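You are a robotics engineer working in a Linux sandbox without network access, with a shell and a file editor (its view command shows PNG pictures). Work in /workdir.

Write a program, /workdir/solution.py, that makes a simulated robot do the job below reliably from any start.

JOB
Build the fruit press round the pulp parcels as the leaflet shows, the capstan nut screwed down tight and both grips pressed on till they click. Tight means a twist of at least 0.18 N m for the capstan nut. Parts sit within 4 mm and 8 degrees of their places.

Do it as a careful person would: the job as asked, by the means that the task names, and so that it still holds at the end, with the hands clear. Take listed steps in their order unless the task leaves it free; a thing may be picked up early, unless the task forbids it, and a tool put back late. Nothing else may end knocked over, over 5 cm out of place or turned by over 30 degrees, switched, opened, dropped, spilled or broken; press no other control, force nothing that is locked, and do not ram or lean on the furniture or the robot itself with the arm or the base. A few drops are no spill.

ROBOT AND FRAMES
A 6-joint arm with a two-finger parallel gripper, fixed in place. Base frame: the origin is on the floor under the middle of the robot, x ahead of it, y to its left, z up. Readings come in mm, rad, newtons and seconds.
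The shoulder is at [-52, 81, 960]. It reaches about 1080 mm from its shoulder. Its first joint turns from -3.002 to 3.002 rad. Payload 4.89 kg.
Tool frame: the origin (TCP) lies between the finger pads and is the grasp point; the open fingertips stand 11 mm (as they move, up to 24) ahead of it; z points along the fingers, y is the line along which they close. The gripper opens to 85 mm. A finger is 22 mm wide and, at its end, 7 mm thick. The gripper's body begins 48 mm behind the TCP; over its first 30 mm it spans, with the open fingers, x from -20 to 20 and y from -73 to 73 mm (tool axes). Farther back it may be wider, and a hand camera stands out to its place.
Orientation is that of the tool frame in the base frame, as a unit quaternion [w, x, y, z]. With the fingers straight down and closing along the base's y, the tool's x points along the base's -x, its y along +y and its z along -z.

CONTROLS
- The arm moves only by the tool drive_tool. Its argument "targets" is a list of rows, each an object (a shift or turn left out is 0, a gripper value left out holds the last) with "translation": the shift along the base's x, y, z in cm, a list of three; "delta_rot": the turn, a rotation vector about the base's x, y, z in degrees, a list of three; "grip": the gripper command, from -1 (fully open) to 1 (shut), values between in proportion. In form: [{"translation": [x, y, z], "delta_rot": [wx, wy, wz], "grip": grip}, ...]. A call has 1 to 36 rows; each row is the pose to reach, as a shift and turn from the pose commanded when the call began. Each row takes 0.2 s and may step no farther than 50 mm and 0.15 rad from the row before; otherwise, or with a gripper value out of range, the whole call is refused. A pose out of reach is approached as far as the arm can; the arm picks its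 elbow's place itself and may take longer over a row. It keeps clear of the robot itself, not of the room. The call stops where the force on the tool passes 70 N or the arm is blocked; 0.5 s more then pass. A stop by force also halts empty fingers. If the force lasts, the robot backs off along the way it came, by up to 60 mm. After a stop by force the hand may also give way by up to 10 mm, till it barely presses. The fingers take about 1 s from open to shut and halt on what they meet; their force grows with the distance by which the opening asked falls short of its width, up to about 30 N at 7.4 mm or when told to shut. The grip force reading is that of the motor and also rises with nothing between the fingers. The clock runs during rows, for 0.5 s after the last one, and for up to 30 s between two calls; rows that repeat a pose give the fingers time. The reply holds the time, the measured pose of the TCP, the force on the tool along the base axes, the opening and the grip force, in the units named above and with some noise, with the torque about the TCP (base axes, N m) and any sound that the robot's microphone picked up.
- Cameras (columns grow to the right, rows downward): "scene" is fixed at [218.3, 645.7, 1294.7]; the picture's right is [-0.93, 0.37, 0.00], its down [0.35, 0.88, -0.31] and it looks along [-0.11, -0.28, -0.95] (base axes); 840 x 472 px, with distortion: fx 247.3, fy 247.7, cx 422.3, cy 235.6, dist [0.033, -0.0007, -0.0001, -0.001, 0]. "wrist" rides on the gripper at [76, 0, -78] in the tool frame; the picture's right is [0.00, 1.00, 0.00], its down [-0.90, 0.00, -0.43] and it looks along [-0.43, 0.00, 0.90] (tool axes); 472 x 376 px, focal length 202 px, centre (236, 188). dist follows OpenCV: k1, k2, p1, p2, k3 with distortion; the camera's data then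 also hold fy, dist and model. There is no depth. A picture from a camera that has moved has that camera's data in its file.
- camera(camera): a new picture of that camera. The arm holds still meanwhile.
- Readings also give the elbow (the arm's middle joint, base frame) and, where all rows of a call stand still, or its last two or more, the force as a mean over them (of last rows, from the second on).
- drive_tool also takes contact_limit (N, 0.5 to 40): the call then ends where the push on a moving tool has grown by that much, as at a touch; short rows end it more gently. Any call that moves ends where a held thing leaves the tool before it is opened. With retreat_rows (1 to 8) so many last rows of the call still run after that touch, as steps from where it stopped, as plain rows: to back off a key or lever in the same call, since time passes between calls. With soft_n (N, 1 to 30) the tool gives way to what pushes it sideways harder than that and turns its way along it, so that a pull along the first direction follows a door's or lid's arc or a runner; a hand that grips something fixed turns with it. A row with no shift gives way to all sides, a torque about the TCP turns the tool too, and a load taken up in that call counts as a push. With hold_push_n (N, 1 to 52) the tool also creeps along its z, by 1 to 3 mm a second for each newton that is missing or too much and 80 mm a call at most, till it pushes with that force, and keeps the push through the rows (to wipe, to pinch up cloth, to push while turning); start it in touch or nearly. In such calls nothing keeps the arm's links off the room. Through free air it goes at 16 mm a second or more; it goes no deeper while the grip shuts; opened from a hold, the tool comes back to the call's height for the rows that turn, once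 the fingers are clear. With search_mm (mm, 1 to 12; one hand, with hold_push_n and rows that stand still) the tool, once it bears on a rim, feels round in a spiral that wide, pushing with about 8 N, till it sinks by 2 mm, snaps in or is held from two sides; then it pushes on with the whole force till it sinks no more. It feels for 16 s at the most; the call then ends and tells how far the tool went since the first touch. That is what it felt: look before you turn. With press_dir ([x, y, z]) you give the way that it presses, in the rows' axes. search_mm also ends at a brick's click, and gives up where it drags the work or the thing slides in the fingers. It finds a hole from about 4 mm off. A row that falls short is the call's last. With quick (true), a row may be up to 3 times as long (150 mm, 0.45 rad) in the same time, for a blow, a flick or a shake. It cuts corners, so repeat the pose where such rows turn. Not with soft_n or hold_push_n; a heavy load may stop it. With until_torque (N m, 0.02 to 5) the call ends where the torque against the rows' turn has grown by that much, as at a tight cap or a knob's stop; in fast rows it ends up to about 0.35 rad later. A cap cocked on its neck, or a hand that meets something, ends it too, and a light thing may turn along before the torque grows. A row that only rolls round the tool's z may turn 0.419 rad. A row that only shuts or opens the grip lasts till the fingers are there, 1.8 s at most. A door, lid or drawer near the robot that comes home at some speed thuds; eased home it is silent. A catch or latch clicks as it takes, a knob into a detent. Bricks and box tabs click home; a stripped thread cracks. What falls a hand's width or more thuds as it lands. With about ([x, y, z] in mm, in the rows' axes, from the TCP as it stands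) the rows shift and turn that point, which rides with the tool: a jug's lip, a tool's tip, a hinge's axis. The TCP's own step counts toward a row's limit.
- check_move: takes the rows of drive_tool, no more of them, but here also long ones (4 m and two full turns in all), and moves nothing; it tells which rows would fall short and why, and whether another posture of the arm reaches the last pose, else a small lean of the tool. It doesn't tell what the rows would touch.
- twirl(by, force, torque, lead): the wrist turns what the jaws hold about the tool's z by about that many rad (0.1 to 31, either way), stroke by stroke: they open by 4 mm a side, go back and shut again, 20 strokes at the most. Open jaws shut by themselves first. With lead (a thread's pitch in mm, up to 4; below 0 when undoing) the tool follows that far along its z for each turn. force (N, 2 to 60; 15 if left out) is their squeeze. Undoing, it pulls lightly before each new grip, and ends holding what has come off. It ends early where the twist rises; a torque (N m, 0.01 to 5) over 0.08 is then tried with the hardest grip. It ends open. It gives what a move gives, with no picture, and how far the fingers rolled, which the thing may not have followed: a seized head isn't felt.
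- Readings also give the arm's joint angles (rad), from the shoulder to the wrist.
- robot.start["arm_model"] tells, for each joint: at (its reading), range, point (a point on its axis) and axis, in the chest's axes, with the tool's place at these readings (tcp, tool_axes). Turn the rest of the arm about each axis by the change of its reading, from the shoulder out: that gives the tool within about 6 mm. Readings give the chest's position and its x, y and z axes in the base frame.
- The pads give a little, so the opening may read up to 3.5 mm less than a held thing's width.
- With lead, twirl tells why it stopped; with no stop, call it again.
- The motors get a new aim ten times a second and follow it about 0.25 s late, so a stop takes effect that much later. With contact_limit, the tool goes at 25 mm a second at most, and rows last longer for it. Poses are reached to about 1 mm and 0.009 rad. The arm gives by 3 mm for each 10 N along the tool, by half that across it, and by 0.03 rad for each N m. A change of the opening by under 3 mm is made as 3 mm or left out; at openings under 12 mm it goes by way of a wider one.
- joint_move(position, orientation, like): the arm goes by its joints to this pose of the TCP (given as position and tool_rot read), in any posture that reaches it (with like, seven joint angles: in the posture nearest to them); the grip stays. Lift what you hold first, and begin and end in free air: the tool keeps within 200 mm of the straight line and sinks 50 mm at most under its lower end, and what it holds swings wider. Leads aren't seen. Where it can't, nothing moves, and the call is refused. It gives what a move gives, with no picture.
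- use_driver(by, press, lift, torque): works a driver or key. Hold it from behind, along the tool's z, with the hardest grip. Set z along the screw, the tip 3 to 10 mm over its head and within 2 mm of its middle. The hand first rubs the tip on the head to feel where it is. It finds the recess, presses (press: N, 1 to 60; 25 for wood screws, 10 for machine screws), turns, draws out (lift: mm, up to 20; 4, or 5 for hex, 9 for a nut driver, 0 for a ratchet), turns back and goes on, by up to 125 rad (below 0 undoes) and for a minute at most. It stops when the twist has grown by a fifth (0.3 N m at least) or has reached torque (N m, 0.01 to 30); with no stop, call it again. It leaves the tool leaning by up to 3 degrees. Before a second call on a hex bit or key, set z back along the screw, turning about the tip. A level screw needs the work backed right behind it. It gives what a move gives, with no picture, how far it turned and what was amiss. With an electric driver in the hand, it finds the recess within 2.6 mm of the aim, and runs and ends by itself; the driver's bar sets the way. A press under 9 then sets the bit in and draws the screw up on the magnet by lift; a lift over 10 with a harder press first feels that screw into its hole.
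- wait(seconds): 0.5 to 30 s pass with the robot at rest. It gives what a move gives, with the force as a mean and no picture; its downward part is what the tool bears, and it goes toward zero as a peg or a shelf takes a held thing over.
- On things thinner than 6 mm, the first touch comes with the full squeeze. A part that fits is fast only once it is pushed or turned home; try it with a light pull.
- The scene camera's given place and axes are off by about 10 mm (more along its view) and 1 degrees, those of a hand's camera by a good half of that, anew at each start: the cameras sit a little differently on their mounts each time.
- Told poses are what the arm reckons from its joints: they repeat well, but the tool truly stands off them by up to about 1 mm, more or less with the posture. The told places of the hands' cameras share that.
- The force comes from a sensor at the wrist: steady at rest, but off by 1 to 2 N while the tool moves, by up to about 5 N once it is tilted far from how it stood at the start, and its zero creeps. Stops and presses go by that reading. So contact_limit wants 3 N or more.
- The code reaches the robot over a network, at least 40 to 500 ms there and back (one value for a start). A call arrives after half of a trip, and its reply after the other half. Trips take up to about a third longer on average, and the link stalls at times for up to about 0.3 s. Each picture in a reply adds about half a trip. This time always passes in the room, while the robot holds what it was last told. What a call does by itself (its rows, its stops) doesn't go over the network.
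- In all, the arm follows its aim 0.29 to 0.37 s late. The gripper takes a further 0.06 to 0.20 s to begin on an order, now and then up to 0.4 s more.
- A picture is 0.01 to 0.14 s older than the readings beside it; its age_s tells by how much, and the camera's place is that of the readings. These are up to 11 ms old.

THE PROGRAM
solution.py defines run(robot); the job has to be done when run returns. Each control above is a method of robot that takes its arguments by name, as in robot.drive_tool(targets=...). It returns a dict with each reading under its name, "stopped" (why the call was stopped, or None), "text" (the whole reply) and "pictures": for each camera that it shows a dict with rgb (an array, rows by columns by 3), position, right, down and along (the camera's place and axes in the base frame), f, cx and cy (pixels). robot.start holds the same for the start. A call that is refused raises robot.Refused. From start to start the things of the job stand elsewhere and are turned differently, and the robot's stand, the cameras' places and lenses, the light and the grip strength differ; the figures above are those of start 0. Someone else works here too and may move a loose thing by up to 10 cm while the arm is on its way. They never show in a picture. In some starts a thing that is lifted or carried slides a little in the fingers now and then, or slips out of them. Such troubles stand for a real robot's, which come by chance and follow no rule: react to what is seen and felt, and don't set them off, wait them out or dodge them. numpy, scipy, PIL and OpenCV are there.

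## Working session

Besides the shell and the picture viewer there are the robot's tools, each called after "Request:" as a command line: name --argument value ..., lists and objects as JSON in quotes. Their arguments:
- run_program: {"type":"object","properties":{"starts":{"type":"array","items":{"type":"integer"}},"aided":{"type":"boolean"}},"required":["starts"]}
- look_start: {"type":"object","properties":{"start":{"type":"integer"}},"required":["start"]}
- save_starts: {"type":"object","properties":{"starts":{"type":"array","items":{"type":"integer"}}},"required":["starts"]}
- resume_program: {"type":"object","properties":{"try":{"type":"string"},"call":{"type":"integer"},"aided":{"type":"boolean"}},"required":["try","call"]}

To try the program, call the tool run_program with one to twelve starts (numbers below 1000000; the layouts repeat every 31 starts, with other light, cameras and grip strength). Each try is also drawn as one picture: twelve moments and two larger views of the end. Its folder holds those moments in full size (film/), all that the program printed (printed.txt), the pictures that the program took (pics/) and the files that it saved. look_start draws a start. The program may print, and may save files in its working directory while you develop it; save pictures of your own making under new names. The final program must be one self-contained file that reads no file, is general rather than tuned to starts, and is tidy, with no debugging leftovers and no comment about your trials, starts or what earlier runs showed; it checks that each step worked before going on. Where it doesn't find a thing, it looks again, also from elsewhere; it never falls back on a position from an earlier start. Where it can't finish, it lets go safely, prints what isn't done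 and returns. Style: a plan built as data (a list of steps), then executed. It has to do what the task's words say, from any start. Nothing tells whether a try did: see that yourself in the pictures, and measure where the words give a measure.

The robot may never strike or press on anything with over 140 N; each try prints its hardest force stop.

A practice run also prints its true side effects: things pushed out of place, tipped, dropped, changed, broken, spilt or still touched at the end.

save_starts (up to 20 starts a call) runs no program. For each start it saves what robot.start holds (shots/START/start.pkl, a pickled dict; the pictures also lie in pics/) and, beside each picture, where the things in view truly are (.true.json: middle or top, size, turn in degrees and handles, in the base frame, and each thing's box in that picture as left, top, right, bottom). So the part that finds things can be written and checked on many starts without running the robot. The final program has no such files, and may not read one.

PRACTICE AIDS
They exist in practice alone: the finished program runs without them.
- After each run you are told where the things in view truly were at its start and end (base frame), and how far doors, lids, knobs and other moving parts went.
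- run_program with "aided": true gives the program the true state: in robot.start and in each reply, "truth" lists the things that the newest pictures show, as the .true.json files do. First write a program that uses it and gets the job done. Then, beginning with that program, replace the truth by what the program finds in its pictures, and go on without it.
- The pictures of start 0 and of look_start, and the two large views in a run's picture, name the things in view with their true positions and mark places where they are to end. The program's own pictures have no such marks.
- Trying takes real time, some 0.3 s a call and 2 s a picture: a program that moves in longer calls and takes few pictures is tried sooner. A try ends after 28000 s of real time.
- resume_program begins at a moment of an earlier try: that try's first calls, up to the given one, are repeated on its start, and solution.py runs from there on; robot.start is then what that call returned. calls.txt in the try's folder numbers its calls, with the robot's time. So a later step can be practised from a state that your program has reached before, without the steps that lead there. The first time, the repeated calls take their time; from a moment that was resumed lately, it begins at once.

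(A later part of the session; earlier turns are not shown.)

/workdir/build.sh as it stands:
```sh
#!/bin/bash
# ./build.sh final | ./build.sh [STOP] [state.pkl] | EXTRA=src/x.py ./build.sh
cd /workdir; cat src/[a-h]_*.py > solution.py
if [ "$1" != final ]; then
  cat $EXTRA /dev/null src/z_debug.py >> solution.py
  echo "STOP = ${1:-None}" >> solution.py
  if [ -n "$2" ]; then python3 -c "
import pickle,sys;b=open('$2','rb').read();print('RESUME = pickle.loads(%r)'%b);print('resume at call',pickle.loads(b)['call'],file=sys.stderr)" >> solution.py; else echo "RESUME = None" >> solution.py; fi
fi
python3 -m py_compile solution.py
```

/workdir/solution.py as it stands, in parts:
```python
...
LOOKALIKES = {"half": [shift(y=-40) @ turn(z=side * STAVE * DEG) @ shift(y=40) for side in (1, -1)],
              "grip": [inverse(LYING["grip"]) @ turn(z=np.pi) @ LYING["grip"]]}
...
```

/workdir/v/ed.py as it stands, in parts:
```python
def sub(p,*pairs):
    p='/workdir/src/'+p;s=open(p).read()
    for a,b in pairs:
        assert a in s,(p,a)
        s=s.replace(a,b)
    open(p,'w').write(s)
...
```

```bash
cd /workdir && cat src/h_*.py
```

```text
# ---------------------------------------------------------------- the job

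def both_sides(pose):
    return [pose, turn(z=np.pi) @ pose]


# The kind of part that carries a part, its places in that frame, the stations on its way down as (outward, upward)
# offsets, and the height over its place under which it counts as having gone in.
Seat = namedtuple("Seat", "carrier places stations entered")
SEATS = {
    "disc": Seat("pan", [shift(z=FLOOR)], [(0, 163), (0, 0)], 8.0),
    "parcel": Seat("pan", both_sides(shift(0, 35.3, FLOOR + 3.5)), [(5, 66), (2, 7), (0, 0)], 6.0),
    "half": Seat("pan", both_sides(shift(0, 40, FLOOR)), [(3, 93), (1.5, 14), (0.6, 0)], 2.5),
    "staple": Seat("half", both_sides(shift(EYE_X, 0, FLOOR + EYE_TOP - PRONG) @ turn(z=np.pi / 2)), [(0, 36), (0, 0)], 9.0),
    "board": Seat("half", both_sides(shift(0, 29.5, 117.6)), [(9, 32), (0, 29), (0, 0)], 4.0),
    "block": Seat("board", both_sides(shift(24, 0, 147.4) @ turn(z=np.pi / 2)), [(1, 30), (0, 0)], 3.5),
    "plate": Seat("pan", [shift(z=171.7)], [(0, 48), (0, 0)], 6.0),
    "nut": Seat("pan", [shift(z=189.9)], [(0, 30), (0, 0)], 15.5),
    "grip": Seat("nut", both_sides(shift(PIN_X, 0, ARM_TOP)), [(0, 22), (0, 0)], 5.0),
}
TOUCH, FIRM, PULL = 6.0, 13.0, 18.0
NUDGES = [(0, 0), (0, 0), (0, 0)] + [tuple(point) for point in arc(1.8, 0, 300, 6)]
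PITCH, TIGHT = 2.0, 0.32
GRIP_PUSHES = (14, 22, 31, 41, 52)


def sits_at(thing, place):
    count = SYMMETRY.get(thing.kind, 1)
    turned = 0 if count == ROUND else wrap(count * (heading(thing.pose) - heading(place))) / count
    return norm((thing.pose - place)[:3, 3]) < 3.2 and abs(turned) < 6.5 * DEG and thing.pose[2, 2] > np.cos(5 * DEG)


class Job:
    """The steps of building the press."""

    def __init__(self, robot):
        self.arm = Arm(robot)
        self.scene = Scene(self.arm)
        self.part = None  # the part being worked on, whose pose is in doubt after a setback
        self.move = None  # the move being made
        self.failed = []  # the grasps that came to nothing in this step

    def persist(self, action, *arguments):
        """Does a step, with further goes after setbacks."""
        self.failed, setbacks = [], set()
        for _ in range(20):
            try:
                action(self, *arguments)
                self.part = self.move = None
                return
            except Setback as setback:
                setbacks.add(str(setback))
                self.recover()
        raise Trouble("; ".join(sorted(setbacks)))

    def recover(self):
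        """Gets back to an empty hand in free air."""
        arm, scene = self.arm, self.scene
        for tries_left in (3, 2, 1, 0):
            try:
                arm.rest()
                if scene.held and (arm.gripping or (self.move.width < 7 and not arm.dropped)):
                    (self.put_back if tries_left else self.let_go)()
                elif scene.held:
                    scene.held.pose, scene.held = arm.tool @ scene.hold, None
                elif arm.gripping:
                    arm.set_opening(arm.opening + RELEASE_PLAY)
                self.rise(max(scene.finder.table + 105, lowest(arm.aim, arm.opening) + 20))
                break
            except Setback:
                continue
        if self.move:
            self.failed.append(self.move.grasp)
        scene.mislay(self.part)
        self.part = self.move = None

    # Planning

    def free_places(self, kind):
        places = [self.scene.frame(SEATS[kind].carrier) @ place for place in SEATS[kind].places]
        return [place for place in places if all(gap(thing.pose, place) > 15 for thing in self.scene.on_press(kind))]

    def wary(self, grasps):
        """The grasps, with a higher cost for those that have failed."""
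        return [(cost + sum(near(grasp, other, 8, 20 * DEG) for other in self.failed) ** 2, grasp, width)
                for cost, grasp, width in grasps]

    def ways_to_fit(self, kind):
        """Moves towards fitting a part of this kind, from the most direct one on; some may be empty."""
        scene = self.scene
        rooms = [(thing, scene.room(thing)) for thing in scene.parts(kind)]
        standing = [(thing, room) for thing, room in rooms if thing.lean < SLIGHT_LEAN]
        places = sorted(self.free_places(kind), key=lambda place: -distance_out(place[:3, 3]))
        targets = [pose for place in places[:1 if kind == "grip" else 2] for pose in alike(kind, place)]
        grasps = self.wary(grasps_of(kind))
        seating = [entry for entry in grasps if kind != "nut" or entry[1][2, 2] < -0.999]
        yield cheapest(best_transfer(room, thing, targets, seating) for thing, room in standing)
        pinches = [(thing, room, self.wary(pinches_of(thing, room.table))) for thing, room in rooms]
        if kind == "staple":
            yield cheapest(best_pinch(room, thing, some, targets) for thing, room, some in pinches)
        else:
            yield cheapest(best_detour(room, thing, grasps, room.free_spots(kind), targets, seating) for thing, room in standing)
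        yield cheapest(best_pinch(room, thing, some) for thing, room, some in pinches)
        slanted = [(thing, room, self.wary(pinches_of(thing, room.table, SLANTS))) for thing, room in rooms]
        yield cheapest(best_pinch(room, thing, some) for thing, room, some in slanted)
        yield cheapest(self.best_clearing(thing, some + more) for (thing, _, some), (_, _, more) in zip(pinches, slanted))
        yield cheapest(best_push(room, thing) for thing, room in rooms if thing.bottom < room.table + 3)

    def best_clearing(self, wanted, pinches):
        """The easiest way to move aside a part that keeps the hand from the wanted one."""
        scene = self.scene
        others = [other for other in scene.loose if other is not wanted and other.kind != "staple" and other.lean < SLIGHT_LEAN]
        bare = scene.room().only([thing for thing in scene.things(wanted) if thing not in others])
        move, moves = best_pinch(bare, wanted, pinches), []
        for other in others if move.thing else ():
            tool, opening, room = move.source @ move.grasp, opened(move.width), scene.room(other)
            if room.only([other]).crowding(tool, opening, back=move.back) == np.inf:
                arm = [np.linspace(start, end, 9) for start, end, _ in Posture(tool).links]
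                shunned = np.vstack(arm + [apply(tool, hand_bulk(round(opening)).corners)])[:, :2]
                moves.append(best_detour(room, other, grasps_of(other.kind), room.free_spots(other.kind, shunned)))
        return cheapest(moves)

    def choose_move(self, kind):
        """The most direct move that is not too hard, else the easiest one."""
        moves = []
        for move in self.ways_to_fit(kind):
            moves.append(move._replace(cost=move.cost + 3 * len(moves)))
            if cheapest(moves).cost < 20 + 4 * len(moves):
                break
        if not cheapest(moves).thing:
            raise Trouble(f"there is no way to take hold of the {kind}")
        return cheapest(moves)

    # Handling

    def reach_for(self, thing, tool, opening, back=STRAIGHT_UP):
        """Looks at a part once more and brings the hand to this pose by it; gives the correction that was made."""
        arm, scene, planned = self.arm, self.scene, thing.pose
        outside = shift(*back) @ tool
        hover = max(8, thing.top + 22 - lowest(outside, opening))
        wide = scene.room().gaps(raised(outside, hover), hand_bulk(85)).min() > 10
        scene.go(within_reach(raised(outside, hover)), 85.0 if wide else opening)
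        view = arm.look()
        if not scene.recheck(view, thing):
            self.part = thing
            raise Setback(f"the {thing.kind} was not where it had been")
        scene.watch_neighbours(view, thing)
        change = thing.pose @ inverse(planned)
        change = raised(change, max(0, scene.finder.table + 2 - lowest(change @ tool, opening)))
        tool, outside = change @ tool, shift(*back) @ change @ tool
        if not near(thing.pose, planned, 7, 0.15) or scene.room(thing).crowding(tool, opening, 1.0, back) == np.inf:
            self.move = None
            raise Setback(f"the {thing.kind} needs another grasp")
        self.part = thing
        arm.move(within_reach(raised(outside, hover - 8)), opening=opening)
        if back.any() and arm.feel(outside, TOUCH, slow_end=0):
            raise Setback(f"the hand met something on its way down to the {thing.kind}")
        if arm.feel(tool, TOUCH, slow_end=0):
            if back.any():
                arm.move(outside, step=10.0)
            raise Setback(f"the hand met something on its way in to the {thing.kind}")
        return change

    def take(self, move):
        """Picks a part up."""
        arm, scene, thing, self.move = self.arm, self.scene, move.thing, move
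        self.reach_for(thing, move.source @ move.grasp, opened(move.width), move.back)
        arm.set_opening(0.0)
        if not 0.6 * move.width - 2.5 < arm.opening < move.width + 6:
            arm.set_opening(opened(move.width))
            arm.move(shift(*move.back) @ arm.aim, step=10.0)
            raise Setback(f"the fingers missed the {thing.kind}")
        scene.held, scene.hold, arm.clicks, arm.dropped = thing, inverse(move.grasp), 0, False
        move = move._replace(width=min(move.width, arm.opening + 3.5))
        self.move = move._replace(source=shift(*move.back[:2]) @ arm.aim @ scene.hold)
        for offset in (move.back, max(0, 25 - move.back[2]) * UP):
            if offset.any() and arm.feel(within_reach(shift(*offset) @ arm.aim), PULL, slow_end=0):
                self.move = move._replace(source=arm.aim @ scene.hold)
                raise Setback(f"the {thing.kind} did not come up with the hand")
        self.check_hold()

    def check_hold(self):
        """Measures how the part sits in the hand; gives the picture."""
        view = self.arm.look()
        if self.arm.opening < self.move.width - 5 or not self.scene.refit_held(view):
            raise Setback(f"the {self.scene.held.kind} has slipped")
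        return view

    def rise(self, level):
        """Goes straight up till the fingertips are at this level."""
        lack = level - lowest(self.arm.aim, self.arm.opening)
        if lack > 0:
            self.arm.move(within_reach(raised(self.arm.aim, lack)), step=10.0)

    def let_go(self):
        """Opens the fingers a little and draws clear of the part."""
        arm, scene = self.arm, self.scene
        thing, scene.held = scene.held, None
        thing.pose = arm.tool @ scene.hold
        arm.set_opening(opened(max(arm.opening, self.move.width), RELEASE_PLAY))
        if withdrawal(arm.aim).any():
            arm.feel(shift(*withdrawal(arm.aim)) @ arm.aim, TOUCH, slow_end=0)
        self.rise(thing.top + 25)
        return thing

    def put_down(self, spot):
        """Sets the part in the hand on the table, at this spot if the hand can get there."""
        arm, scene = self.arm, self.scene
        thing, room, grasp = scene.held, scene.room(), inverse(scene.hold)
        tool, opening = spot @ grasp, opened(self.move.width, RELEASE_PLAY)
        if awkwardness(tool) + room.crowding(tool, opening, 0.5, withdrawal(tool)) == np.inf:
            spot = best_release(room, thing, grasp, self.move.width)[1]
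            if spot is None:
                raise Setback(f"there is no room to put the {thing.kind} down")
        scene.go(within_reach(raised(spot, 25) @ grasp))
        self.check_hold()
        arm.move(raised(spot, 14) @ inverse(scene.hold))
        arm.feel(raised(spot, -3) @ inverse(scene.hold), TOUCH, slow_end=10)
        if arm.dropped:
            raise Setback(f"the {thing.kind} has slipped")
        self.let_go().pose = spot
        if thing.lean > 0.02 or thing.bottom > room.table + 1:
            scene.mislay(thing)

    def put_back(self):
        """Takes the part in the hand back to where it came from."""
        taken_at = self.move.source @ self.move.grasp
        self.scene.go(within_reach(raised(taken_at, 25 + self.scene.held.shape.radius)), high=True)
        self.arm.feel(raised(taken_at, -1), TOUCH, slow_end=12)
        self.let_go()

    def push(self, push):
        """Swings a part round on the table with the shut fingers."""
        change = self.reach_for(push.thing, push.way[0], 0.0)
        self.arm.follow([change @ pose for pose in push.way[1:]], contact_limit=TOUCH)
        self.arm.move(self.arm.aim @ shift(z=-25), step=10.0)
        self.rise(push.thing.top + 25)
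        push.thing.pose = push.target
        self.scene.mislay(push.thing)

    # Fitting

    def lower_into(self, place):
        """Brings the part in the hand down into its place on the press; gives that place in its carrier's frame."""
        arm, scene = self.arm, self.scene
        kind, opening = scene.held.kind, opened(self.move.width, RELEASE_PLAY)
        carrier, _, stations, entered = SEATS[kind]
        local = inverse(scene.frame(carrier)) @ place

        def tool_at(outward, upward, nudge=(0, 0)):
            spot = scene.frame(carrier) @ local
            out = (spot - scene.axis)[:2, 3] / max(1.0, gap(spot, scene.axis))
            return shift(*outward * out + nudge, upward) @ spot @ inverse(scene.hold)

        def height():
            return (arm.tool @ scene.hold - scene.frame(carrier) @ local)[2, 3]

        scene.go(tool_at(stations[0][0], stations[0][1] + 8))
        for attempt, nudge in enumerate(NUDGES):
            if not scene.refit_press(self.check_hold()):
                scene.press_astray = True
                raise Setback("the press was not where it had been")
            room = scene.room()
            if room.crowding(tool_at(0, 0), opening, 0.3) == np.inf:
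                _, place = room.easiest(alike(kind, scene.frame(carrier) @ local), inverse(scene.hold), opening, least=1.0)
                if place is None:
                    raise Setback(f"the {kind} has turned too far in the fingers")
                local = inverse(scene.frame(carrier)) @ place
                scene.go(tool_at(stations[0][0], stations[0][1] + 8))
                continue
            arm.move(tool_at(*stations[0], nudge))
            if not any(arm.feel(tool_at(*station, nudge), TOUCH, slow_end=0) for station in stations[1:-1]):
                arm.feel(tool_at(stations[-1][0], -3, nudge), TOUCH, slow_start=12 if len(stations) == 2 else 6, slow_end=8)
            if not arm.dropped and height() > entered and attempt in (1, 4):
                arm.press_down(FIRM, search_mm=3)
            if not arm.dropped and height() > (entered if kind == "nut" else 2.5):
                arm.feel(raised(arm.aim, -4 - height()), FIRM, slow_start=6, slow_end=8)
            if arm.dropped or arm.opening < self.move.width - 5:
                raise Setback(f"the {kind} has slipped")
            if height() < entered:
                return local
            arm.move(raised(arm.aim, stations[0][1] + 3 - height()), step=10.0)
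        raise Setback(f"the {kind} does not go into its place")

    def bring(self, kind):
        """Fetches a part and lowers it into its place, which it gives in its carrier's frame; the part is still held."""
        for _ in range(6):
            self.part = self.move = None
            move = self.choose_move(kind)
            if isinstance(move, Push):
                self.push(move)
                continue
            self.take(move)
            if self.scene.over_press(move.target[:3, 3]):
                return self.lower_into(move.target)
            self.put_down(move.target)
        raise Setback(f"the {kind} could not be brought to the press")

    def leave(self, local):
        """Leaves the part in the hand at its place on the press."""
        thing = self.let_go()
        thing.pose = self.scene.frame(SEATS[thing.kind].carrier) @ local
        self.scene.add_to_press(thing, local)
        return thing

    def sits_right(self, thing):
        """Looks from up to three sides whether the part sits at its place."""
        scene = self.scene
        for aside in np.array([0, 65, -65]) * DEG:
            view = scene.overlook(thing.middle, aside, 230)
            scene.refit_press(view)
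            place = scene.frame(SEATS[thing.kind].carrier) @ thing.place
            agreement = scene.refit_on_press(view, thing, [place])
            if agreement < 0.55:
                agreement = scene.refit_on_press(view, thing, [raised(place, up) for up in (0, 5, 10, 16)], (4, 4, 3, 0.1))
            if agreement > 0.45 and sits_at(thing, place):
                thing.pose = raised(thing.pose, (place - thing.pose)[2, 3])
                return True
        return False

    def reach_hub(self, nut):
        """Brings the open fingers round the nut's hub, across its arms."""
        def tool():
            return raised(min((pose @ grasps_of("nut")[0][1] for pose in alike("nut", nut.pose)), key=awkwardness), 1)
        self.scene.go(raised(tool(), 65), opened(HOLDS["nut"][0]))
        self.scene.refit_press(self.arm.look())
        self.arm.move(raised(tool(), 30))
        if self.arm.feel(tool(), TOUCH, slow_end=0):
            raise Setback("the hand met something on its way down to the nut")

    def look_at_nut(self, nut):
        self.rise(nut.top + 25)
        view = self.scene.overlook(nut.middle, near=200)
        self.scene.refit_nut(view, nut)
        self.scene.refit_press(view)
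        return self.scene.refit_nut(view, nut)

    # The steps

    def look_round(self):
        self.scene.take_stock(self.scene.measure_pan(self.scene.spot_pan()))

    def fit(self, kind):
        """Puts a part in its place on the press, unless one is found sitting there already."""
        scene = self.scene
        for thing, place in itertools.product(scene.parts(kind), self.free_places(kind)):
            if sits_at(thing, place):
                place = max(alike(kind, place), key=lambda same: same[:3, 0] @ thing.pose[:3, 0])
                thing.pose = shift(*thing.pose[:2, 3], place[2, 3]) @ turn(z=heading(thing.pose))
                scene.add_to_press(thing, inverse(scene.frame(SEATS[kind].carrier)) @ place)
                return
        if not self.sits_right(self.leave(self.bring(kind))):
            raise Setback(f"the {kind} does not stay in its place")

    def screw_down_nut(self):
        """Sets the nut on the spindle, if it is not there yet, and twirls it till it is tight on the plate."""
        arm, scene = self.arm, self.scene
        for nut in scene.on_press("nut"):
            if not self.look_at_nut(nut):
                self.part = nut
                raise Setback("the nut is not on the spindle")
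            self.reach_hub(nut)
        if not scene.on_press("nut"):
            self.bring("nut")
            scene.held.pose = arm.tool @ scene.hold
            scene.add_to_press(scene.held, np.eye(4))
            scene.held = self.part = None
        nut, seat = scene.on_press("nut")[0], (scene.axis @ SEATS["nut"].places[0])[2, 3]
        over_nut = (arm.tool - nut.pose)[2, 3]
        for _ in range(6):
            level = arm.tool[2, 3]
            tight = arm.twirl(by=19, lead=PITCH, torque=TIGHT)
            nut.pose = raised(nut.pose, arm.tool[2, 3] - level)
            seen = scene.refit_nut(arm.look(), nut)
            if not seen or (tight and nut.pose[2, 3] - seat < 3):
                break
            if tight:
                arm.twirl(by=-5, lead=-PITCH)
            else:
                arm.move(raised(arm.aim, min(0, nut.pose[2, 3] + over_nut + 1 - arm.aim[2, 3])))
        if not (self.look_at_nut(nut) and tight and nut.pose[2, 3] - seat < 3):
            raise Setback("the nut does not come down tight on the plate")

    def press_on_grip(self):
        """Sets a grip on a pin and presses on its top till it clicks."""
        arm, scene = self.arm, self.scene
        grip = self.leave(self.bring("grip"))
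        top = np.array([*grip.pose[:2, 3], grip.top])
        tool = hand_pose(top - lowest(FINGERS_DOWN, 0.0) * UP, bearing(top))
        scene.go(raised(tool, 22), 85.0)
        view = arm.look()
        scene.refit_press(view)
        scene.refit_on_press(view, grip)
        tool[:2, 3] = grip.pose[:2, 3]
        arm.set_opening(0.0)
        arm.move(raised(tool, 12))
        touching = arm.feel(raised(tool, -6), TOUCH, slow_end=12)
        for force in GRIP_PUSHES:
            if touching and not arm.clicks:
                arm.press_down(force)
        self.rise(grip.top + 25)
        if not arm.clicks:
            raise Setback("the grip did not click")

    def check_nut(self):
        """Twists the nut once more, in case the work on the grips has loosened it."""
        arm, scene = self.arm, self.scene
        nut = scene.on_press("nut")[0]
        self.reach_hub(nut)
        arm.set_opening(0.0)
        before = arm.tool
        tight = not arm.follow([arm.aim @ turn(z=0.015 * (row + 1)) for row in range(36)], until_torque=TIGHT)
        for thing in [nut] + scene.on_press("grip"):
            thing.pose = about(nut.pose[:3, 3], turn(z=heading(arm.tool @ inverse(before)))) @ thing.pose
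        arm.set_opening(opened(HOLDS["nut"][0], RELEASE_PLAY))
        self.rise(nut.top + 110)
        if not tight:
            raise Setback("the nut has come loose")


PLAN = [
    ("find the pan and the parts", Job.look_round),
    ("drain disc over the spindle", Job.fit, "disc"),
    ("first pulp parcel", Job.fit, "parcel"),
    ("second pulp parcel", Job.fit, "parcel"),
    ("first basket half", Job.fit, "half"),
    ("second basket half", Job.fit, "half"),
    ("first locking staple", Job.fit, "staple"),
    ("second locking staple", Job.fit, "staple"),
    ("first pressing board", Job.fit, "board"),
    ("second pressing board", Job.fit, "board"),
    ("first pressing block", Job.fit, "block"),
    ("second pressing block", Job.fit, "block"),
    ("pressure plate", Job.fit, "plate"),
    ("capstan nut screwed down tight", Job.screw_down_nut),
    ("first grip pressed on", Job.press_on_grip),
    ("second grip pressed on", Job.press_on_grip),
    ("check that the nut is still tight", Job.check_nut),
]


def run(robot):
    job = Job(robot)
    for number, (_, action, *arguments) in enumerate(PLAN):
        try:
            job.persist(action, *arguments)
        except (Trouble, robot.Refused) as trouble:
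            job.recover()
            print("Stopped:", trouble)
            print("Not done:", "; ".join(step[0] for step in PLAN[number:]))
            return
    print("The press is built.")
```

```bash
cd /workdir && cat src/z_debug.py src/x6.py
```

```text
# ---- practice only
import os, pickle, sys, time
np.set_printoptions(suppress=True, linewidth=200, precision=1)
_D = dict(n=0, calls=0, robot=None, log=None, clock=0, truth=None, step=0, job=None)
def _log(*a):
    if _D['log'] is None: _D['log'] = open('log.txt', 'w')
    print('[%d %.0fs]' % (_D['calls'], _D['clock']), *a, file=_D['log'], flush=True)
class _R:
    def __init__(s, r): s.r = r; s.start = r.start; s.Refused = r.Refused
    def __getattr__(s, name):
        def call(**k):
            o = getattr(s.r, name)(**k); _D['calls'] += 1; _D['clock'] = o.get('clock', _D['clock'])
            _D['F'] = o['wrist_force'][2] if 'wrist_force' in o else _D.get('F')
            if o.get('truth'): _D['truth'] = o['truth']
            known = ('clock', 'position', 'tool_rot', 'wrist_force', 'ft_torque', 'opening', 'grasp_force', 'joint', 'elbow', 'chest', 'truth', 'taken')
            extra = [l for l in o['text'].split('\n') if not l.startswith(known)]
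            if name != 'camera' and (extra or o['stopped'] or name != 'drive_tool' or len(k) > 1 or len(k['targets']) == 1):
                _log(' ', name, {a: b for a, b in k.items() if a != 'targets'}, 'z', o.get('position', [0] * 3)[2] if 'left the tool' not in o['text'] else o['position'], 'F', o.get('wrist_force'), 'T', o.get('ft_torque'), 'op', o.get('opening'), o.get('grasp_force'), '|'.join(extra)[:260].replace("the commanded pose now lies on the row's line as far as the tool got", ''))
            return o
        return call
def _draw(entries, tag):
    ims = []
    for v in list({id(e[0]): e[0] for e in entries}.values())[:1]:
        im = cv2.resize(v.rgb[..., ::-1], None, fx=2, fy=2, interpolation=cv2.INTER_CUBIC)
        for w, cam, S, T, others in entries:
            if w is v:
                for q in v.project(apply(T, S.points[v.visible(S, T, others)])) * 2 + .5: im[int(q[1]):int(q[1]) + 2, int(q[0]):int(q[0]) + 2] = (0, 255, 0)
        ims.append(im)
    os.makedirs('dbg', exist_ok=True); cv2.imwrite('dbg/%03d_%s.jpg' % (_D['calls'], tag), ims[0], [1, 92])
_fit = fit_edges
def fit_edges(scene, spread, reaches):
    x, a, n = _fit(scene, spread, reaches); _D['last'] = (scene, x, a, n); _D['best'] = max(_D.get('best', 0), a); _D['fits'] = _D.get('fits', 0) + 1; return x, a, n
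def _six(T): return '%s %s' % (T[:3, 3].round(1), (rotvec(T) / DEG).round(1))
def _wrap(cls, name, after):
    f = getattr(cls, name)
    def g(*a, **k):
        pre = after(None, None, *a, **k); r = f(*a, **k); after(r, [pre], *a, **k); return r
    setattr(cls, name, g)
def _held(r, pre, s, view):
    if pre is None: _D['best'] = _D['fits'] = 0; return s.hold
    _log('held', s.held.kind, r, _six(inverse(PADS) @ s.hold @ inverse(pre[0]) @ PADS), 'ag %.2f n %d fits %d' % (_D['best'], _D['last'][3], _D['fits']), 'op', s.arm.opening, 'Fz', _D.get('F')); _draw([(view, view.camera, s.held.shape, view.tool @ s.hold, ())], 'held')
def _press(r, pre, s, view, *a):
    if pre is None: return s.axis
    sc, x, a, n = _D['last']; _log('press', (x[:4] * [1, 1, 1, 57.3]).round(1), 'ag %.2f n %d' % (a, n), 'own', (np.abs(np.r_[0, 0, 0, x[4:]].reshape(-1, 3)).max(0) * [1, 1, 57.3]).round(1)); _draw(sc(0 * x), 'press')
def _on(r, pre, s, view, thing, *a):
    if pre is None: return thing.pose
    _log('onpress', thing.kind, 'ag %.2f n %d' % (r, _D['last'][3]), _six(inverse(s.axis) @ thing.pose), 'moved', (thing.pose - pre[0])[:3, 3].round(1)); _draw([(view, view.camera, thing.shape, thing.pose, screens(s.things(thing)))], 'on')
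_wrap(Scene, 'refit_on_press', _on)
def _init(s, *a): Exception.__init__(s, *a); _log('!!!!!', type(s).__name__, *a)
Trouble.__init__ = _init
def _low(r, pre, s, place):
    if pre is None: return inverse(s.scene.axis) @ place
    _log('lowered', s.scene.held.kind, (s.arm.tool @ s.scene.hold - s.scene.frame(SEATS[s.scene.held.kind].carrier) @ r)[:3, 3].round(1))
_wrap(Job, 'lower_into', _low)
def _re(r, pre, s, view, thing):
    if pre is None: return thing.pose
    _log('recheck', thing.kind, r, _six(inverse(pre[0]) @ thing.pose), 'ag %.2f' % refine([view], thing.kind, thing.pose, (1, 1, .1, .01), (1.5,))[1], 'at', thing.middle.round()); _draw([(view, view.camera, thing.shape, thing.pose, ())], 'recheck')
def _mv(r, pre, s, kind):
    if pre is None: return time.process_time()
    m = r; T = m.way[0] if isinstance(m, Push) else m.source @ m.grasp
    more = 'PUSH' if isinstance(m, Push) else 'w %.0f back %s -> %s tilt %.0f lean %.0f' % (m.width, m.back.round(), 'press' if s.scene.over_press(m.target[:3, 3]) else m.target[:3, 3].round(), np.arccos(-(m.target @ m.grasp)[2, 2]) / DEG, Thing(m.thing.kind, m.target).lean / DEG)
    _log('move', m.thing.kind, 'lean %.0f cost %.1f tilt %.0f cam %s' % (m.thing.lean / DEG, m.cost, np.arccos(-T[2, 2]) / DEG, 'low' if T[2, 0] < 1e-6 else 'high'), more, 'at', m.thing.middle.round(), 'r %.0f cpu %.1f' % (distance_out(m.thing.middle), time.process_time() - pre[0]))
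def _stock(r, pre, s, *a):
    if pre is None: return time.process_time()
    _log('pan', _six(s.axis), 'mount', _six(s.arm.mount_error), 'stock', *['%s %.2f' % (t.kind, t.score) for t in s.loose + s.obstacles], 'cpu %.0f' % (time.process_time() - pre[0]))
def _say(name):
    def f(r, pre, s, *a, **k):
        if pre is not None: _log(name, *[x for x in a if isinstance(x, (str, float, int))], '->', r if isinstance(r, (bool, float, int, type(None), np.bool_)) else '')
    return f
_wrap(Scene, 'refit_held', _held); _wrap(Scene, 'refit_press', _press); _wrap(Scene, 'recheck', _re); _wrap(Job, 'choose_move', _mv); _wrap(Scene, 'take_stock', _stock)
for _c, _n in ((Scene, 'seek'), (Scene, 'follow_press'), (Job, 'put_back'), (Job, 'recover'), (Job, 'put_down'), (Job, 'sits_right')): _wrap(_c, _n, _say(_n))
def _ff(r, pre, s, views, kind, *a):
    if pre is None: return time.process_time()
    _log('fallen', kind, 'score %.2f lean %.0f bottom %.1f at' % (r.score, r.lean / DEG, r.bottom - s.table), r.middle.round(), 'up', r.pose[2, :3].round(1), 'cpu %.0f' % (time.process_time() - pre[0]))
    if r.score: _draw([(v, v.camera, r.shape, r.pose, ()) for v in views], 'fallen')
_wrap(Finder, 'find_fallen', _ff)
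_look = Arm.look; _VM = {}
def _look2(s):
    v = _look(s); sc = _D['job'].scene if _D['job'] else None
    _VM[_D['calls']] = dict(tool=v.tool, opening=v.opening, hold=sc and sc.hold, held=sc and sc.held and sc.held.kind, things=sc and {k: [(t.kind, t.pose) for t in getattr(sc, k)] for k in ('press', 'loose', 'obstacles')})
    pickle.dump(_VM, open('views.pkl', 'wb')); return v
Arm.look = _look2
def _state(job):
    s = job.scene; f = lambda L: [(t.kind, t.pose) for t in L]
    return dict(places=[t.place for t in s.press], press=f(s.press), loose=f(s.loose), obstacles=f(s.obstacles), area=s.area, footprint=s.footprint, table=s.finder.table, tint=s.finder.tint, top=s.finder.top, mounts=job.arm.mounts, err=job.arm.mount_error, aim=job.arm.aim)
def _restore(job, d):
    s = job.scene; s.area, s.footprint, s.finder = d['area'], d['footprint'], Finder(d['table'], d['tint'])
    s.finder.top = d['top']
    for k in ('press', 'loose', 'obstacles'): setattr(s, k, [Thing(*t) for t in d[k]])
    for t, p in zip(s.press, d.get('places', ())): t.place = p
    job.arm.mounts, job.arm.mount_error, job.arm.aim, job.arm.doubt = d['mounts'], d['err'], d['aim'], .2
_run = run
def run(robot):
    global PLAN
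    R = _R(robot); t0 = time.time(); first = 0
    def stepper(i, name, action):
        def f(job, *a):
            _D['job'] = job
            if RESUME and i == RESUME['step'] and not job.scene.press: _restore(job, RESUME)
            _log('=====', i, name, 'real %.0f cpu %.0f' % (time.time() - t0, time.process_time())); action(job, *a)
            R.wait(seconds=0.5); os.makedirs('state', exist_ok=True); pickle.dump(dict(_state(job), step=i + 1, call=_D['calls']), open('state/%02d.pkl' % (i + 1), 'wb'))
        return f
    PLAN = [(n, stepper(i, n, f), *a) for i, (n, f, *a) in enumerate(PLAN)][RESUME['step'] if RESUME else 0:STOP]
    if RESUME:
        _D['calls'] = RESUME['call']; R.start = dict(robot.start, pictures=robot.camera(camera='wrist')['pictures']); _D['calls'] += 1
    _run(R); _log('end real %.0f cpu %.0f' % (time.time() - t0, time.process_time()))


def toss(job, kind, rng, look=True):
    arm, scene = job.arm, job.scene
    for _ in range(3):
        try:
            rooms = [(t, scene.room(t)) for t in scene.loose if t.kind == kind]
            move = cheapest(best_transfer(r, t, None, grasps_of(kind)) for t, r in rooms)
            if not move.thing: return
            job.take(move); break
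        except Setback: job.recover()
    else: return
    room = scene.room(); spots = room.free_spots(kind, scene.footprint); bulk = scene.bulk(85.0)
    for k in range(300):
        spot = spots[rng.integers(min(len(spots), 40))][:3, 3]
        tool = hand_pose(spot, bearing(spot) + rng.uniform(-.6, .6), rng.uniform(-30, 80) * DEG) @ turn(z=rng.uniform(-3, 3))
        tool[:2, 3] += spot[:2] - apply(tool @ scene.hold, scene.held.shape.middle)[:2]
        tool = raised(tool, scene.finder.table + rng.uniform(25, 70) - apply(tool, bulk.corners)[:, 2].min())
        lean = (tool @ scene.hold @ inverse(LYING.get(kind, np.eye(4))))[2, 2]
        if lean < (.3 if k < 200 else .7) and awkwardness(tool) < np.inf and room.crowding(tool, 85.0) < np.inf: break
    scene.go(tool); thing, scene.held = scene.held, None
    thing.pose = arm.tool @ scene.hold
    arm.set_opening(85.0); arm.move(arm.aim @ shift(z=-40)); job.rise(scene.finder.table + 150)
    return thing


def collect(job):
    import pickle
    scene = job.scene; rng = np.random.default_rng(int(abs(scene.axis[0, 3]))); out = []
    for kind in ('staple', 'nut', 'half', 'board', 'parcel', 'plate', 'disc', 'grip', 'block', 'staple'):
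        try: thing = toss(job, kind, rng)
        except Trouble: continue
        if thing is None: continue
        scene.loose.remove(thing); point = np.array([*thing.middle[:2], scene.finder.table + 20]) + [*rng.normal(0, 25, 2), 0]; calls = []; truth = []
        for aside, steep in ((0, 68), (75, 55), (-75, 55)):
            scene.overlook(point, aside * DEG, 290, steep); calls.append(_D['calls']); truth += _D['truth'] or []
        out.append(dict(kind=kind, point=point, calls=calls, truth=truth)); pickle.dump(out, open('tosses.pkl', 'wb'))
        mine = [t for t in truth if kind in t['name'] and 'staple block' != t['name']]
        if mine:
            t = min(mine, key=lambda t: norm(np.array(t['centre'][:2]) - point[:2])); _log('tossed', t)
            SHAPES['lump' + kind] = Shape([box(-t['size'][0] / 2, t['size'][0] / 2, -t['size'][1] / 2, t['size'][1] / 2, 0, t['foot_top_z'][1] - 740)])
            scene.obstacles.append(Thing('lump' + kind, shift(*t['centre'][:2], 740) @ turn(z=t['yaw'] * DEG)))


PLAN = PLAN[:1] + [("collect", collect)]
```

```bash
cd /workdir && ./build.sh && ls runs | tail -5
```

```text
025_start17
025_start20
025_start3
025_start8
026_start21
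```

Request:
run_program --starts '[3,14,10,12]'

```text
start 3: the program crashed; ended at 91 s after 47 calls; force stops 0; side effects: none; picture: runs/027_start3/film.png
truly, at the start (base frame, mm): fruit press pan middle [672.0, -460.0, 846.0], turned -135.0 degrees; drain disc middle [696.0, -205.0, 758.0], turned -159.0 degrees; pulp parcel middle [866.0, -347.0, 769.0], turned -8.0 degrees; basket half middle [856.0, -96.0, 782.0], turned 68.0 degrees; locking staple middle [295.0, -637.0, 769.0], turned -150.0 degrees; pressing board middle [476.0, -559.0, 757.0], turned -142.0 degrees; pressing block middle [543.0, -349.0, 752.0], turned -5.0 degrees; pulp parcel middle [1078.0, -340.0, 769.0], turned 133.0 degrees; basket half middle [976.0, -181.0, 782.0], turned -140.0 degrees; locking staple middle [260.0, -657.0, 769.0], turned -150.0 degrees; pressing board middle [405.0, -495.0, 757.0], turned 54.0 degrees; pressing block middle [756.0, -622.0, 752.0], turned 150.0 degrees; pressure plate middle [568.0, -605.0, 749.0], turned 38.0 degrees; capstan nut middle [409.0, -706.0, 754.0], turned 23.0 degrees; wooden grip middle [324.0, -563.0, 752.0], turned -122.0 degrees; wooden grip middle [291.0, -742.0, 752.0], turned 88.0 degrees
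truly, at the end (base frame, mm): fruit press pan middle [672.0, -460.0, 846.0], turned -135.0 degrees; drain disc middle [696.0, -205.0, 758.0], turned -159.0 degrees; pulp parcel middle [866.0, -347.0, 769.0], turned -8.0 degrees; basket half middle [856.0, -96.0, 782.0], turned 68.0 degrees; locking staple middle [295.0, -637.0, 769.0], turned -150.0 degrees; pressing board middle [476.0, -559.0, 757.0], turned -142.0 degrees; pressing block middle [543.0, -349.0, 752.0], turned -5.0 degrees; pulp parcel middle [1078.0, -340.0, 769.0], turned 133.0 degrees; basket half middle [976.0, -181.0, 782.0], turned -140.0 degrees; locking staple middle [260.0, -657.0, 769.0], turned -150.0 degrees; pressing board middle [405.0, -495.0, 757.0], turned 54.0 degrees; pressing block middle [756.0, -622.0, 752.0], turned 150.0 degrees; pressure plate middle [568.0, -605.0, 749.0], turned 38.0 degrees; capstan nut middle [409.0, -706.0, 754.0], turned 23.0 degrees; wooden grip middle [324.0, -563.0, 752.0], turned -122.0 degrees; wooden grip middle [291.0, -742.0, 752.0], turned 88.0 degrees
Traceback (most recent call last):
  File "solution.py", line 2276, in run
    _run(R); _log('end real %.0f cpu %.0f' % (time.time() - t0, time.process_time()))
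    ~~~~^^^
  File "solution.py", line 2162, in run
    job.persist(action, *arguments)
    ~~~~~~~~~~~^^^^^^^^^^^^^^^^^^^^
  File "solution.py", line 1764, in persist
    action(self, *arguments)
    ~~~~~~^^^^^^^^^^^^^^^^^^
  File "solution.py", line 2270, in f
    _log('=====', i, name, 'real %.0f cpu %.0f' % (time.time() - t0, time.process_time())); action(job, *a)
                                                                                            ~~~~~~^^^^^^^^^
  File "solution.py", line 2068, in fit
    if not self.sits_right(self.leave(self.bring(kind))):
                                      ~~~~~~~~~~^^^^^^
  File "solution.py", line 2009, in bring
    self.take(move)
    ~~~~~~~~~^^^^^^
  File "solution.py", line 1883, in take
    self.reach_for(thing, move.source @ move.grasp, opened(move.width), move.back)
    ~~~~~~~~~~~~~~^^^^^^^^^^^^^^^^^^^^^^^^^^^^^^^^^^^^^^^^^^^^^^^^^^^^^^^^^^^^^^^^
  File "solution.py", line 1860, in reach_for
    if not scene.recheck(view, thing):
           ~~~~~~~~~~~~~^^^^^^^^^^^^^
  File "solution.py", line 2207, in g
    pre = after(None, None, *a, **k); r = f(*a, **k); after(r, [pre], *a, **k); return r
                                          ~^^^^^^^^^
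  File "solution.py", line 1619, in recheck
    starts = [thing.pose @ change for change in [np.eye(4)] + LOOKALIKES.get(thing.kind, []) * standing]
                                                              ~~~~~~~~~~~~~~~~~~~~~~~~~~~~~~~^~~~~~~~~~
TypeError: can't multiply sequence by non-int of type 'numpy.bool'

start 14: the program crashed; ended at 92 s after 39 calls; force stops 0; side effects: none; picture: runs/027_start14/film.png
truly, at the start (base frame, mm): fruit press pan middle [791.0, 193.0, 846.0], turned -85.0 degrees; drain disc middle [842.0, 404.0, 758.0], turned 91.0 degrees; pulp parcel middle [696.0, 383.0, 769.0], turned 174.0 degrees; basket half middle [684.0, 596.0, 782.0], turned 82.0 degrees; locking staple middle [782.0, -139.0, 769.0], turned -115.0 degrees; pressing board middle [614.0, 101.0, 757.0], turned -92.0 degrees; pressing block middle [834.0, -48.0, 752.0], turned 166.0 degrees; pulp parcel middle [950.0, 580.0, 769.0], turned 69.0 degrees; basket half middle [838.0, 580.0, 782.0], turned -104.0 degrees; locking staple middle [765.0, -175.0, 769.0], turned -115.0 degrees; pressing board middle [1014.0, -119.0, 757.0], turned -173.0 degrees; pressing block middle [985.0, -43.0, 752.0], turned -82.0 degrees; pressure plate middle [671.0, -360.0, 749.0], turned -41.0 degrees; capstan nut middle [723.0, 10.0, 754.0], turned -33.0 degrees; wooden grip middle [684.0, -184.0, 752.0], turned -97.0 degrees; wooden grip middle [769.0, -280.0, 752.0], turned 159.0 degrees
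truly, at the end (base frame, mm): fruit press pan middle [791.0, 193.0, 846.0], turned -85.0 degrees; drain disc middle [842.0, 404.0, 758.0], turned 91.0 degrees; pulp parcel middle [696.0, 383.0, 769.0], turned 174.0 degrees; basket half middle [684.0, 596.0, 782.0], turned 82.0 degrees; pressing board middle [614.0, 101.0, 757.0], turned -92.0 degrees; pressing block middle [834.0, -48.0, 752.0], turned 166.0 degrees; pulp parcel middle [950.0, 580.0, 769.0], turned 69.0 degrees; basket half middle [838.0, 580.0, 782.0], turned -104.0 degrees; pressing board middle [1014.0, -119.0, 757.0], turned -173.0 degrees; capstan nut middle [723.0, 10.0, 754.0], turned -33.0 degrees; leaflet middle [1120.0, 273.0, 873.0], turned -76.0 degrees
Traceback (most recent call last):
  File "solution.py", line 2276, in run
    _run(R); _log('end real %.0f cpu %.0f' % (time.time() - t0, time.process_time()))
    ~~~~^^^
  File "solution.py", line 2162, in run
    job.persist(action, *arguments)
    ~~~~~~~~~~~^^^^^^^^^^^^^^^^^^^^
  File "solution.py", line 1764, in persist
    action(self, *arguments)
    ~~~~~~^^^^^^^^^^^^^^^^^^
  File "solution.py", line 2270, in f
    _log('=====', i, name, 'real %.0f cpu %.0f' % (time.time() - t0, time.process_time())); action(job, *a)
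                                                                                            ~~~~~~^^^^^^^^^
  File "solution.py", line 2068, in fit
    if not self.sits_right(self.leave(self.bring(kind))):
                                      ~~~~~~~~~~^^^^^^
  File "solution.py", line 2009, in bring
    self.take(move)
    ~~~~~~~~~^^^^^^
  File "solution.py", line 1883, in take
    self.reach_for(thing, move.source @ move.grasp, opened(move.width), move.back)
    ~~~~~~~~~~~~~~^^^^^^^^^^^^^^^^^^^^^^^^^^^^^^^^^^^^^^^^^^^^^^^^^^^^^^^^^^^^^^^^
  File "solution.py", line 1860, in reach_for
    if not scene.recheck(view, thing):
           ~~~~~~~~~~~~~^^^^^^^^^^^^^
  File "solution.py", line 2207, in g
    pre = after(None, None, *a, **k); r = f(*a, **k); after(r, [pre], *a, **k); return r
                                          ~^^^^^^^^^
  File "solution.py", line 1619, in recheck
    starts = [thing.pose @ change for change in [np.eye(4)] + LOOKALIKES.get(thing.kind, []) * standing]
                                                              ~~~~~~~~~~~~~~~~~~~~~~~~~~~~~~~^~~~~~~~~~
TypeError: can't multiply sequence by non-int of type 'numpy.bool'

start 10: the program crashed; ended at 90 s after 39 calls; force stops 0; side effects: none; picture: runs/027_start10/film.png
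truly, at the start (base frame, mm): fruit press pan middle [689.0, 243.0, 846.0], turned 179.0 degrees; drain disc middle [669.0, 450.0, 758.0], turned -88.0 degrees; pulp parcel middle [866.0, 257.0, 769.0], turned 118.0 degrees; basket half middle [605.0, 642.0, 782.0], turned -94.0 degrees; locking staple middle [617.0, -165.0, 769.0], turned -100.0 degrees; pressing board middle [583.0, 9.0, 757.0], turned 128.0 degrees; pressing block middle [864.0, 163.0, 752.0], turned -93.0 degrees; pulp parcel middle [842.0, 505.0, 769.0], turned -23.0 degrees; basket half middle [808.0, 669.0, 782.0], turned 80.0 degrees; locking staple middle [611.0, -204.0, 769.0], turned -100.0 degrees; pressing board middle [687.0, 53.0, 757.0], turned -87.0 degrees; pressing block middle [821.0, 58.0, 752.0], turned -19.0 degrees; pressure plate middle [811.0, -90.0, 749.0], turned 110.0 degrees; capstan nut middle [725.0, -115.0, 754.0], turned -90.0 degrees; wooden grip middle [703.0, -256.0, 752.0], turned 125.0 degrees; wooden grip middle [577.0, -98.0, 752.0], turned 82.0 degrees
truly, at the end (base frame, mm): fruit press pan middle [689.0, 243.0, 846.0], turned 179.0 degrees; drain disc middle [669.0, 450.0, 758.0], turned -88.0 degrees; pulp parcel middle [866.0, 257.0, 769.0], turned 118.0 degrees; basket half middle [605.0, 642.0, 782.0], turned -94.0 degrees; locking staple middle [617.0, -165.0, 769.0], turned -100.0 degrees; pressing board middle [583.0, 9.0, 757.0], turned 128.0 degrees; pressing block middle [864.0, 163.0, 752.0], turned -93.0 degrees; pulp parcel middle [842.0, 505.0, 769.0], turned -23.0 degrees; basket half middle [808.0, 669.0, 782.0], turned 80.0 degrees; locking staple middle [611.0, -204.0, 769.0], turned -100.0 degrees; pressing board middle [687.0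, 53.0, 757.0], turned -87.0 degrees; pressing block middle [821.0, 58.0, 752.0], turned -19.0 degrees; pressure plate middle [811.0, -90.0, 749.0], turned 110.0 degrees; capstan nut middle [725.0, -115.0, 754.0], turned -90.0 degrees; wooden grip middle [703.0, -256.0, 752.0], turned 125.0 degrees; wooden grip middle [577.0, -98.0, 752.0], turned 82.0 degrees
Traceback (most recent call last):
  File "solution.py", line 2276, in run
    _run(R); _log('end real %.0f cpu %.0f' % (time.time() - t0, time.process_time()))
    ~~~~^^^
  File "solution.py", line 2162, in run
    job.persist(action, *arguments)
    ~~~~~~~~~~~^^^^^^^^^^^^^^^^^^^^
  File "solution.py", line 1764, in persist
    action(self, *arguments)
    ~~~~~~^^^^^^^^^^^^^^^^^^
  File "solution.py", line 2270, in f
    _log('=====', i, name, 'real %.0f cpu %.0f' % (time.time() - t0, time.process_time())); action(job, *a)
                                                                                            ~~~~~~^^^^^^^^^
  File "solution.py", line 2068, in fit
    if not self.sits_right(self.leave(self.bring(kind))):
                                      ~~~~~~~~~~^^^^^^
  File "solution.py", line 2009, in bring
    self.take(move)
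    ~~~~~~~~~^^^^^^
  File "solution.py", line 1883, in take
    self.reach_for(thing, move.source @ move.grasp, opened(move.width), move.back)
    ~~~~~~~~~~~~~~^^^^^^^^^^^^^^^^^^^^^^^^^^^^^^^^^^^^^^^^^^^^^^^^^^^^^^^^^^^^^^^^
  File "solution.py", line 1860, in reach_for
    if not scene.recheck(view, thing):
           ~~~~~~~~~~~~~^^^^^^^^^^^^^
  File "solution.py", line 2207, in g
    pre = after(None, None, *a, **k); r = f(*a, **k); after(r, [pre], *a, **k); return r
                                          ~^^^^^^^^^
  File "solution.py", line 1619, in recheck
    starts = [thing.pose @ change for change in [np.eye(4)] + LOOKALIKES.get(thing.kind, []) * standing]
                                                              ~~~~~~~~~~~~~~~~~~~~~~~~~~~~~~~^~~~~~~~~~
TypeError: can't multiply sequence by non-int of type 'numpy.bool'

start 12: the program crashed; ended at 112 s after 49 calls; force stops 0; side effects: none; picture: runs/027_start12/film.png
truly, at the start (base frame, mm): fruit press pan middle [704.0, 96.0, 846.0], turned -95.0 degrees; drain disc middle [600.0, 286.0, 758.0], turned -179.0 degrees; pulp parcel middle [760.0, 271.0, 769.0], turned -33.0 degrees; basket half middle [572.0, 515.0, 782.0], turned 61.0 degrees; locking staple middle [554.0, -321.0, 769.0], turned -92.0 degrees; pressing board middle [563.0, -218.0, 757.0], turned 6.0 degrees; pressing block middle [856.0, 107.0, 752.0], turned 178.0 degrees; pulp parcel middle [909.0, 418.0, 769.0], turned 74.0 degrees; basket half middle [741.0, 513.0, 782.0], turned -93.0 degrees; locking staple middle [553.0, -361.0, 769.0], turned -92.0 degrees; pressing board middle [719.0, -127.0, 757.0], turned -113.0 degrees; pressing block middle [560.0, -109.0, 752.0], turned 15.0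 degrees; pressure plate middle [834.0, -268.0, 749.0], turned 56.0 degrees; capstan nut middle [698.0, -299.0, 754.0], turned -45.0 degrees; wooden grip middle [634.0, -80.0, 752.0], turned 110.0 degrees; wooden grip middle [810.0, -82.0, 752.0], turned 141.0 degrees
truly, at the end (base frame, mm): fruit press pan middle [704.0, 96.0, 846.0], turned -95.0 degrees; drain disc middle [600.0, 286.0, 758.0], turned -179.0 degrees; pulp parcel middle [760.0, 271.0, 769.0], turned -33.0 degrees; basket half middle [572.0, 515.0, 782.0], turned 61.0 degrees; locking staple middle [554.0, -321.0, 769.0], turned -92.0 degrees; pressing board middle [563.0, -218.0, 757.0], turned 6.0 degrees; pressing block middle [856.0, 107.0, 752.0], turned 178.0 degrees; pulp parcel middle [909.0, 418.0, 769.0], turned 74.0 degrees; basket half middle [741.0, 513.0, 782.0], turned -93.0 degrees; locking staple middle [553.0, -361.0, 769.0], turned -92.0 degrees; pressing board middle [719.0, -127.0, 757.0], turned -113.0 degrees; pressing block middle [560.0, -109.0, 752.0], turned 15.0 degrees; pressure plate middle [834.0, -268.0, 749.0], turned 56.0 degrees; capstan nut middle [698.0, -299.0, 754.0], turned -45.0 degrees; wooden grip middle [634.0, -80.0, 752.0], turned 110.0 degrees; wooden grip middle [810.0, -82.0, 752.0], turned 141.0 degrees
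Traceback (most recent call last):
  File "solution.py", line 2276, in run
    _run(R); _log('end real %.0f cpu %.0f' % (time.time() - t0, time.process_time()))
    ~~~~^^^
  File "solution.py", line 2162, in run
    job.persist(action, *arguments)
    ~~~~~~~~~~~^^^^^^^^^^^^^^^^^^^^
  File "solution.py", line 1764, in persist
    action(self, *arguments)
    ~~~~~~^^^^^^^^^^^^^^^^^^
  File "solution.py", line 2270, in f
    _log('=====', i, name, 'real %.0f cpu %.0f' % (time.time() - t0, time.process_time())); action(job, *a)
                                                                                            ~~~~~~^^^^^^^^^
  File "solution.py", line 2068, in fit
    if not self.sits_right(self.leave(self.bring(kind))):
                                      ~~~~~~~~~~^^^^^^
  File "solution.py", line 2009, in bring
    self.take(move)
    ~~~~~~~~~^^^^^^
  File "solution.py", line 1883, in take
    self.reach_for(thing, move.source @ move.grasp, opened(move.width), move.back)
    ~~~~~~~~~~~~~~^^^^^^^^^^^^^^^^^^^^^^^^^^^^^^^^^^^^^^^^^^^^^^^^^^^^^^^^^^^^^^^^
  File "solution.py", line 1860, in reach_for
    if not scene.recheck(view, thing):
           ~~~~~~~~~~~~~^^^^^^^^^^^^^
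  File "solution.py", line 2207, in g
    pre = after(None, None, *a, **k); r = f(*a, **k); after(r, [pre], *a, **k); return r
                                          ~^^^^^^^^^
  File "solution.py", line 1619, in recheck
    starts = [thing.pose @ change for change in [np.eye(4)] + LOOKALIKES.get(thing.kind, []) * standing]
                                                              ~~~~~~~~~~~~~~~~~~~~~~~~~~~~~~~^~~~~~~~~~
TypeError: can't multiply sequence by non-int of type 'numpy.bool'
```

```bash
cd /workdir && cat v/ed.py && cd v && python3 - <<'E'
from ed import *
sub('g_scene.py', ("""        starts = [thing.pose @ change for change in [np.eye(4)] + LOOKALIKES.get(thing.kind, []) * standing]
""", """        starts = [thing.pose] + [thing.pose @ change for change in LOOKALIKES.get(thing.kind, ()) if standing]
"""))
E
cd .. && ./build.sh && python3 -m pyflakes solution.py 2>&1 | head
```

```text
def sub(p,*pairs):
    p='/workdir/src/'+p;s=open(p).read()
    for a,b in pairs:
        assert a in s,(p,a)
        s=s.replace(a,b)
    open(p,'w').write(s)
def between(p,a,b,new):
    p='/workdir/src/'+p;s=open(p).read();i=s.index(a);j=s.index(b,i) if b else len(s);open(p,'w').write(s[:i]+new+s[j:])
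python3.13: No module named pyflakes
```

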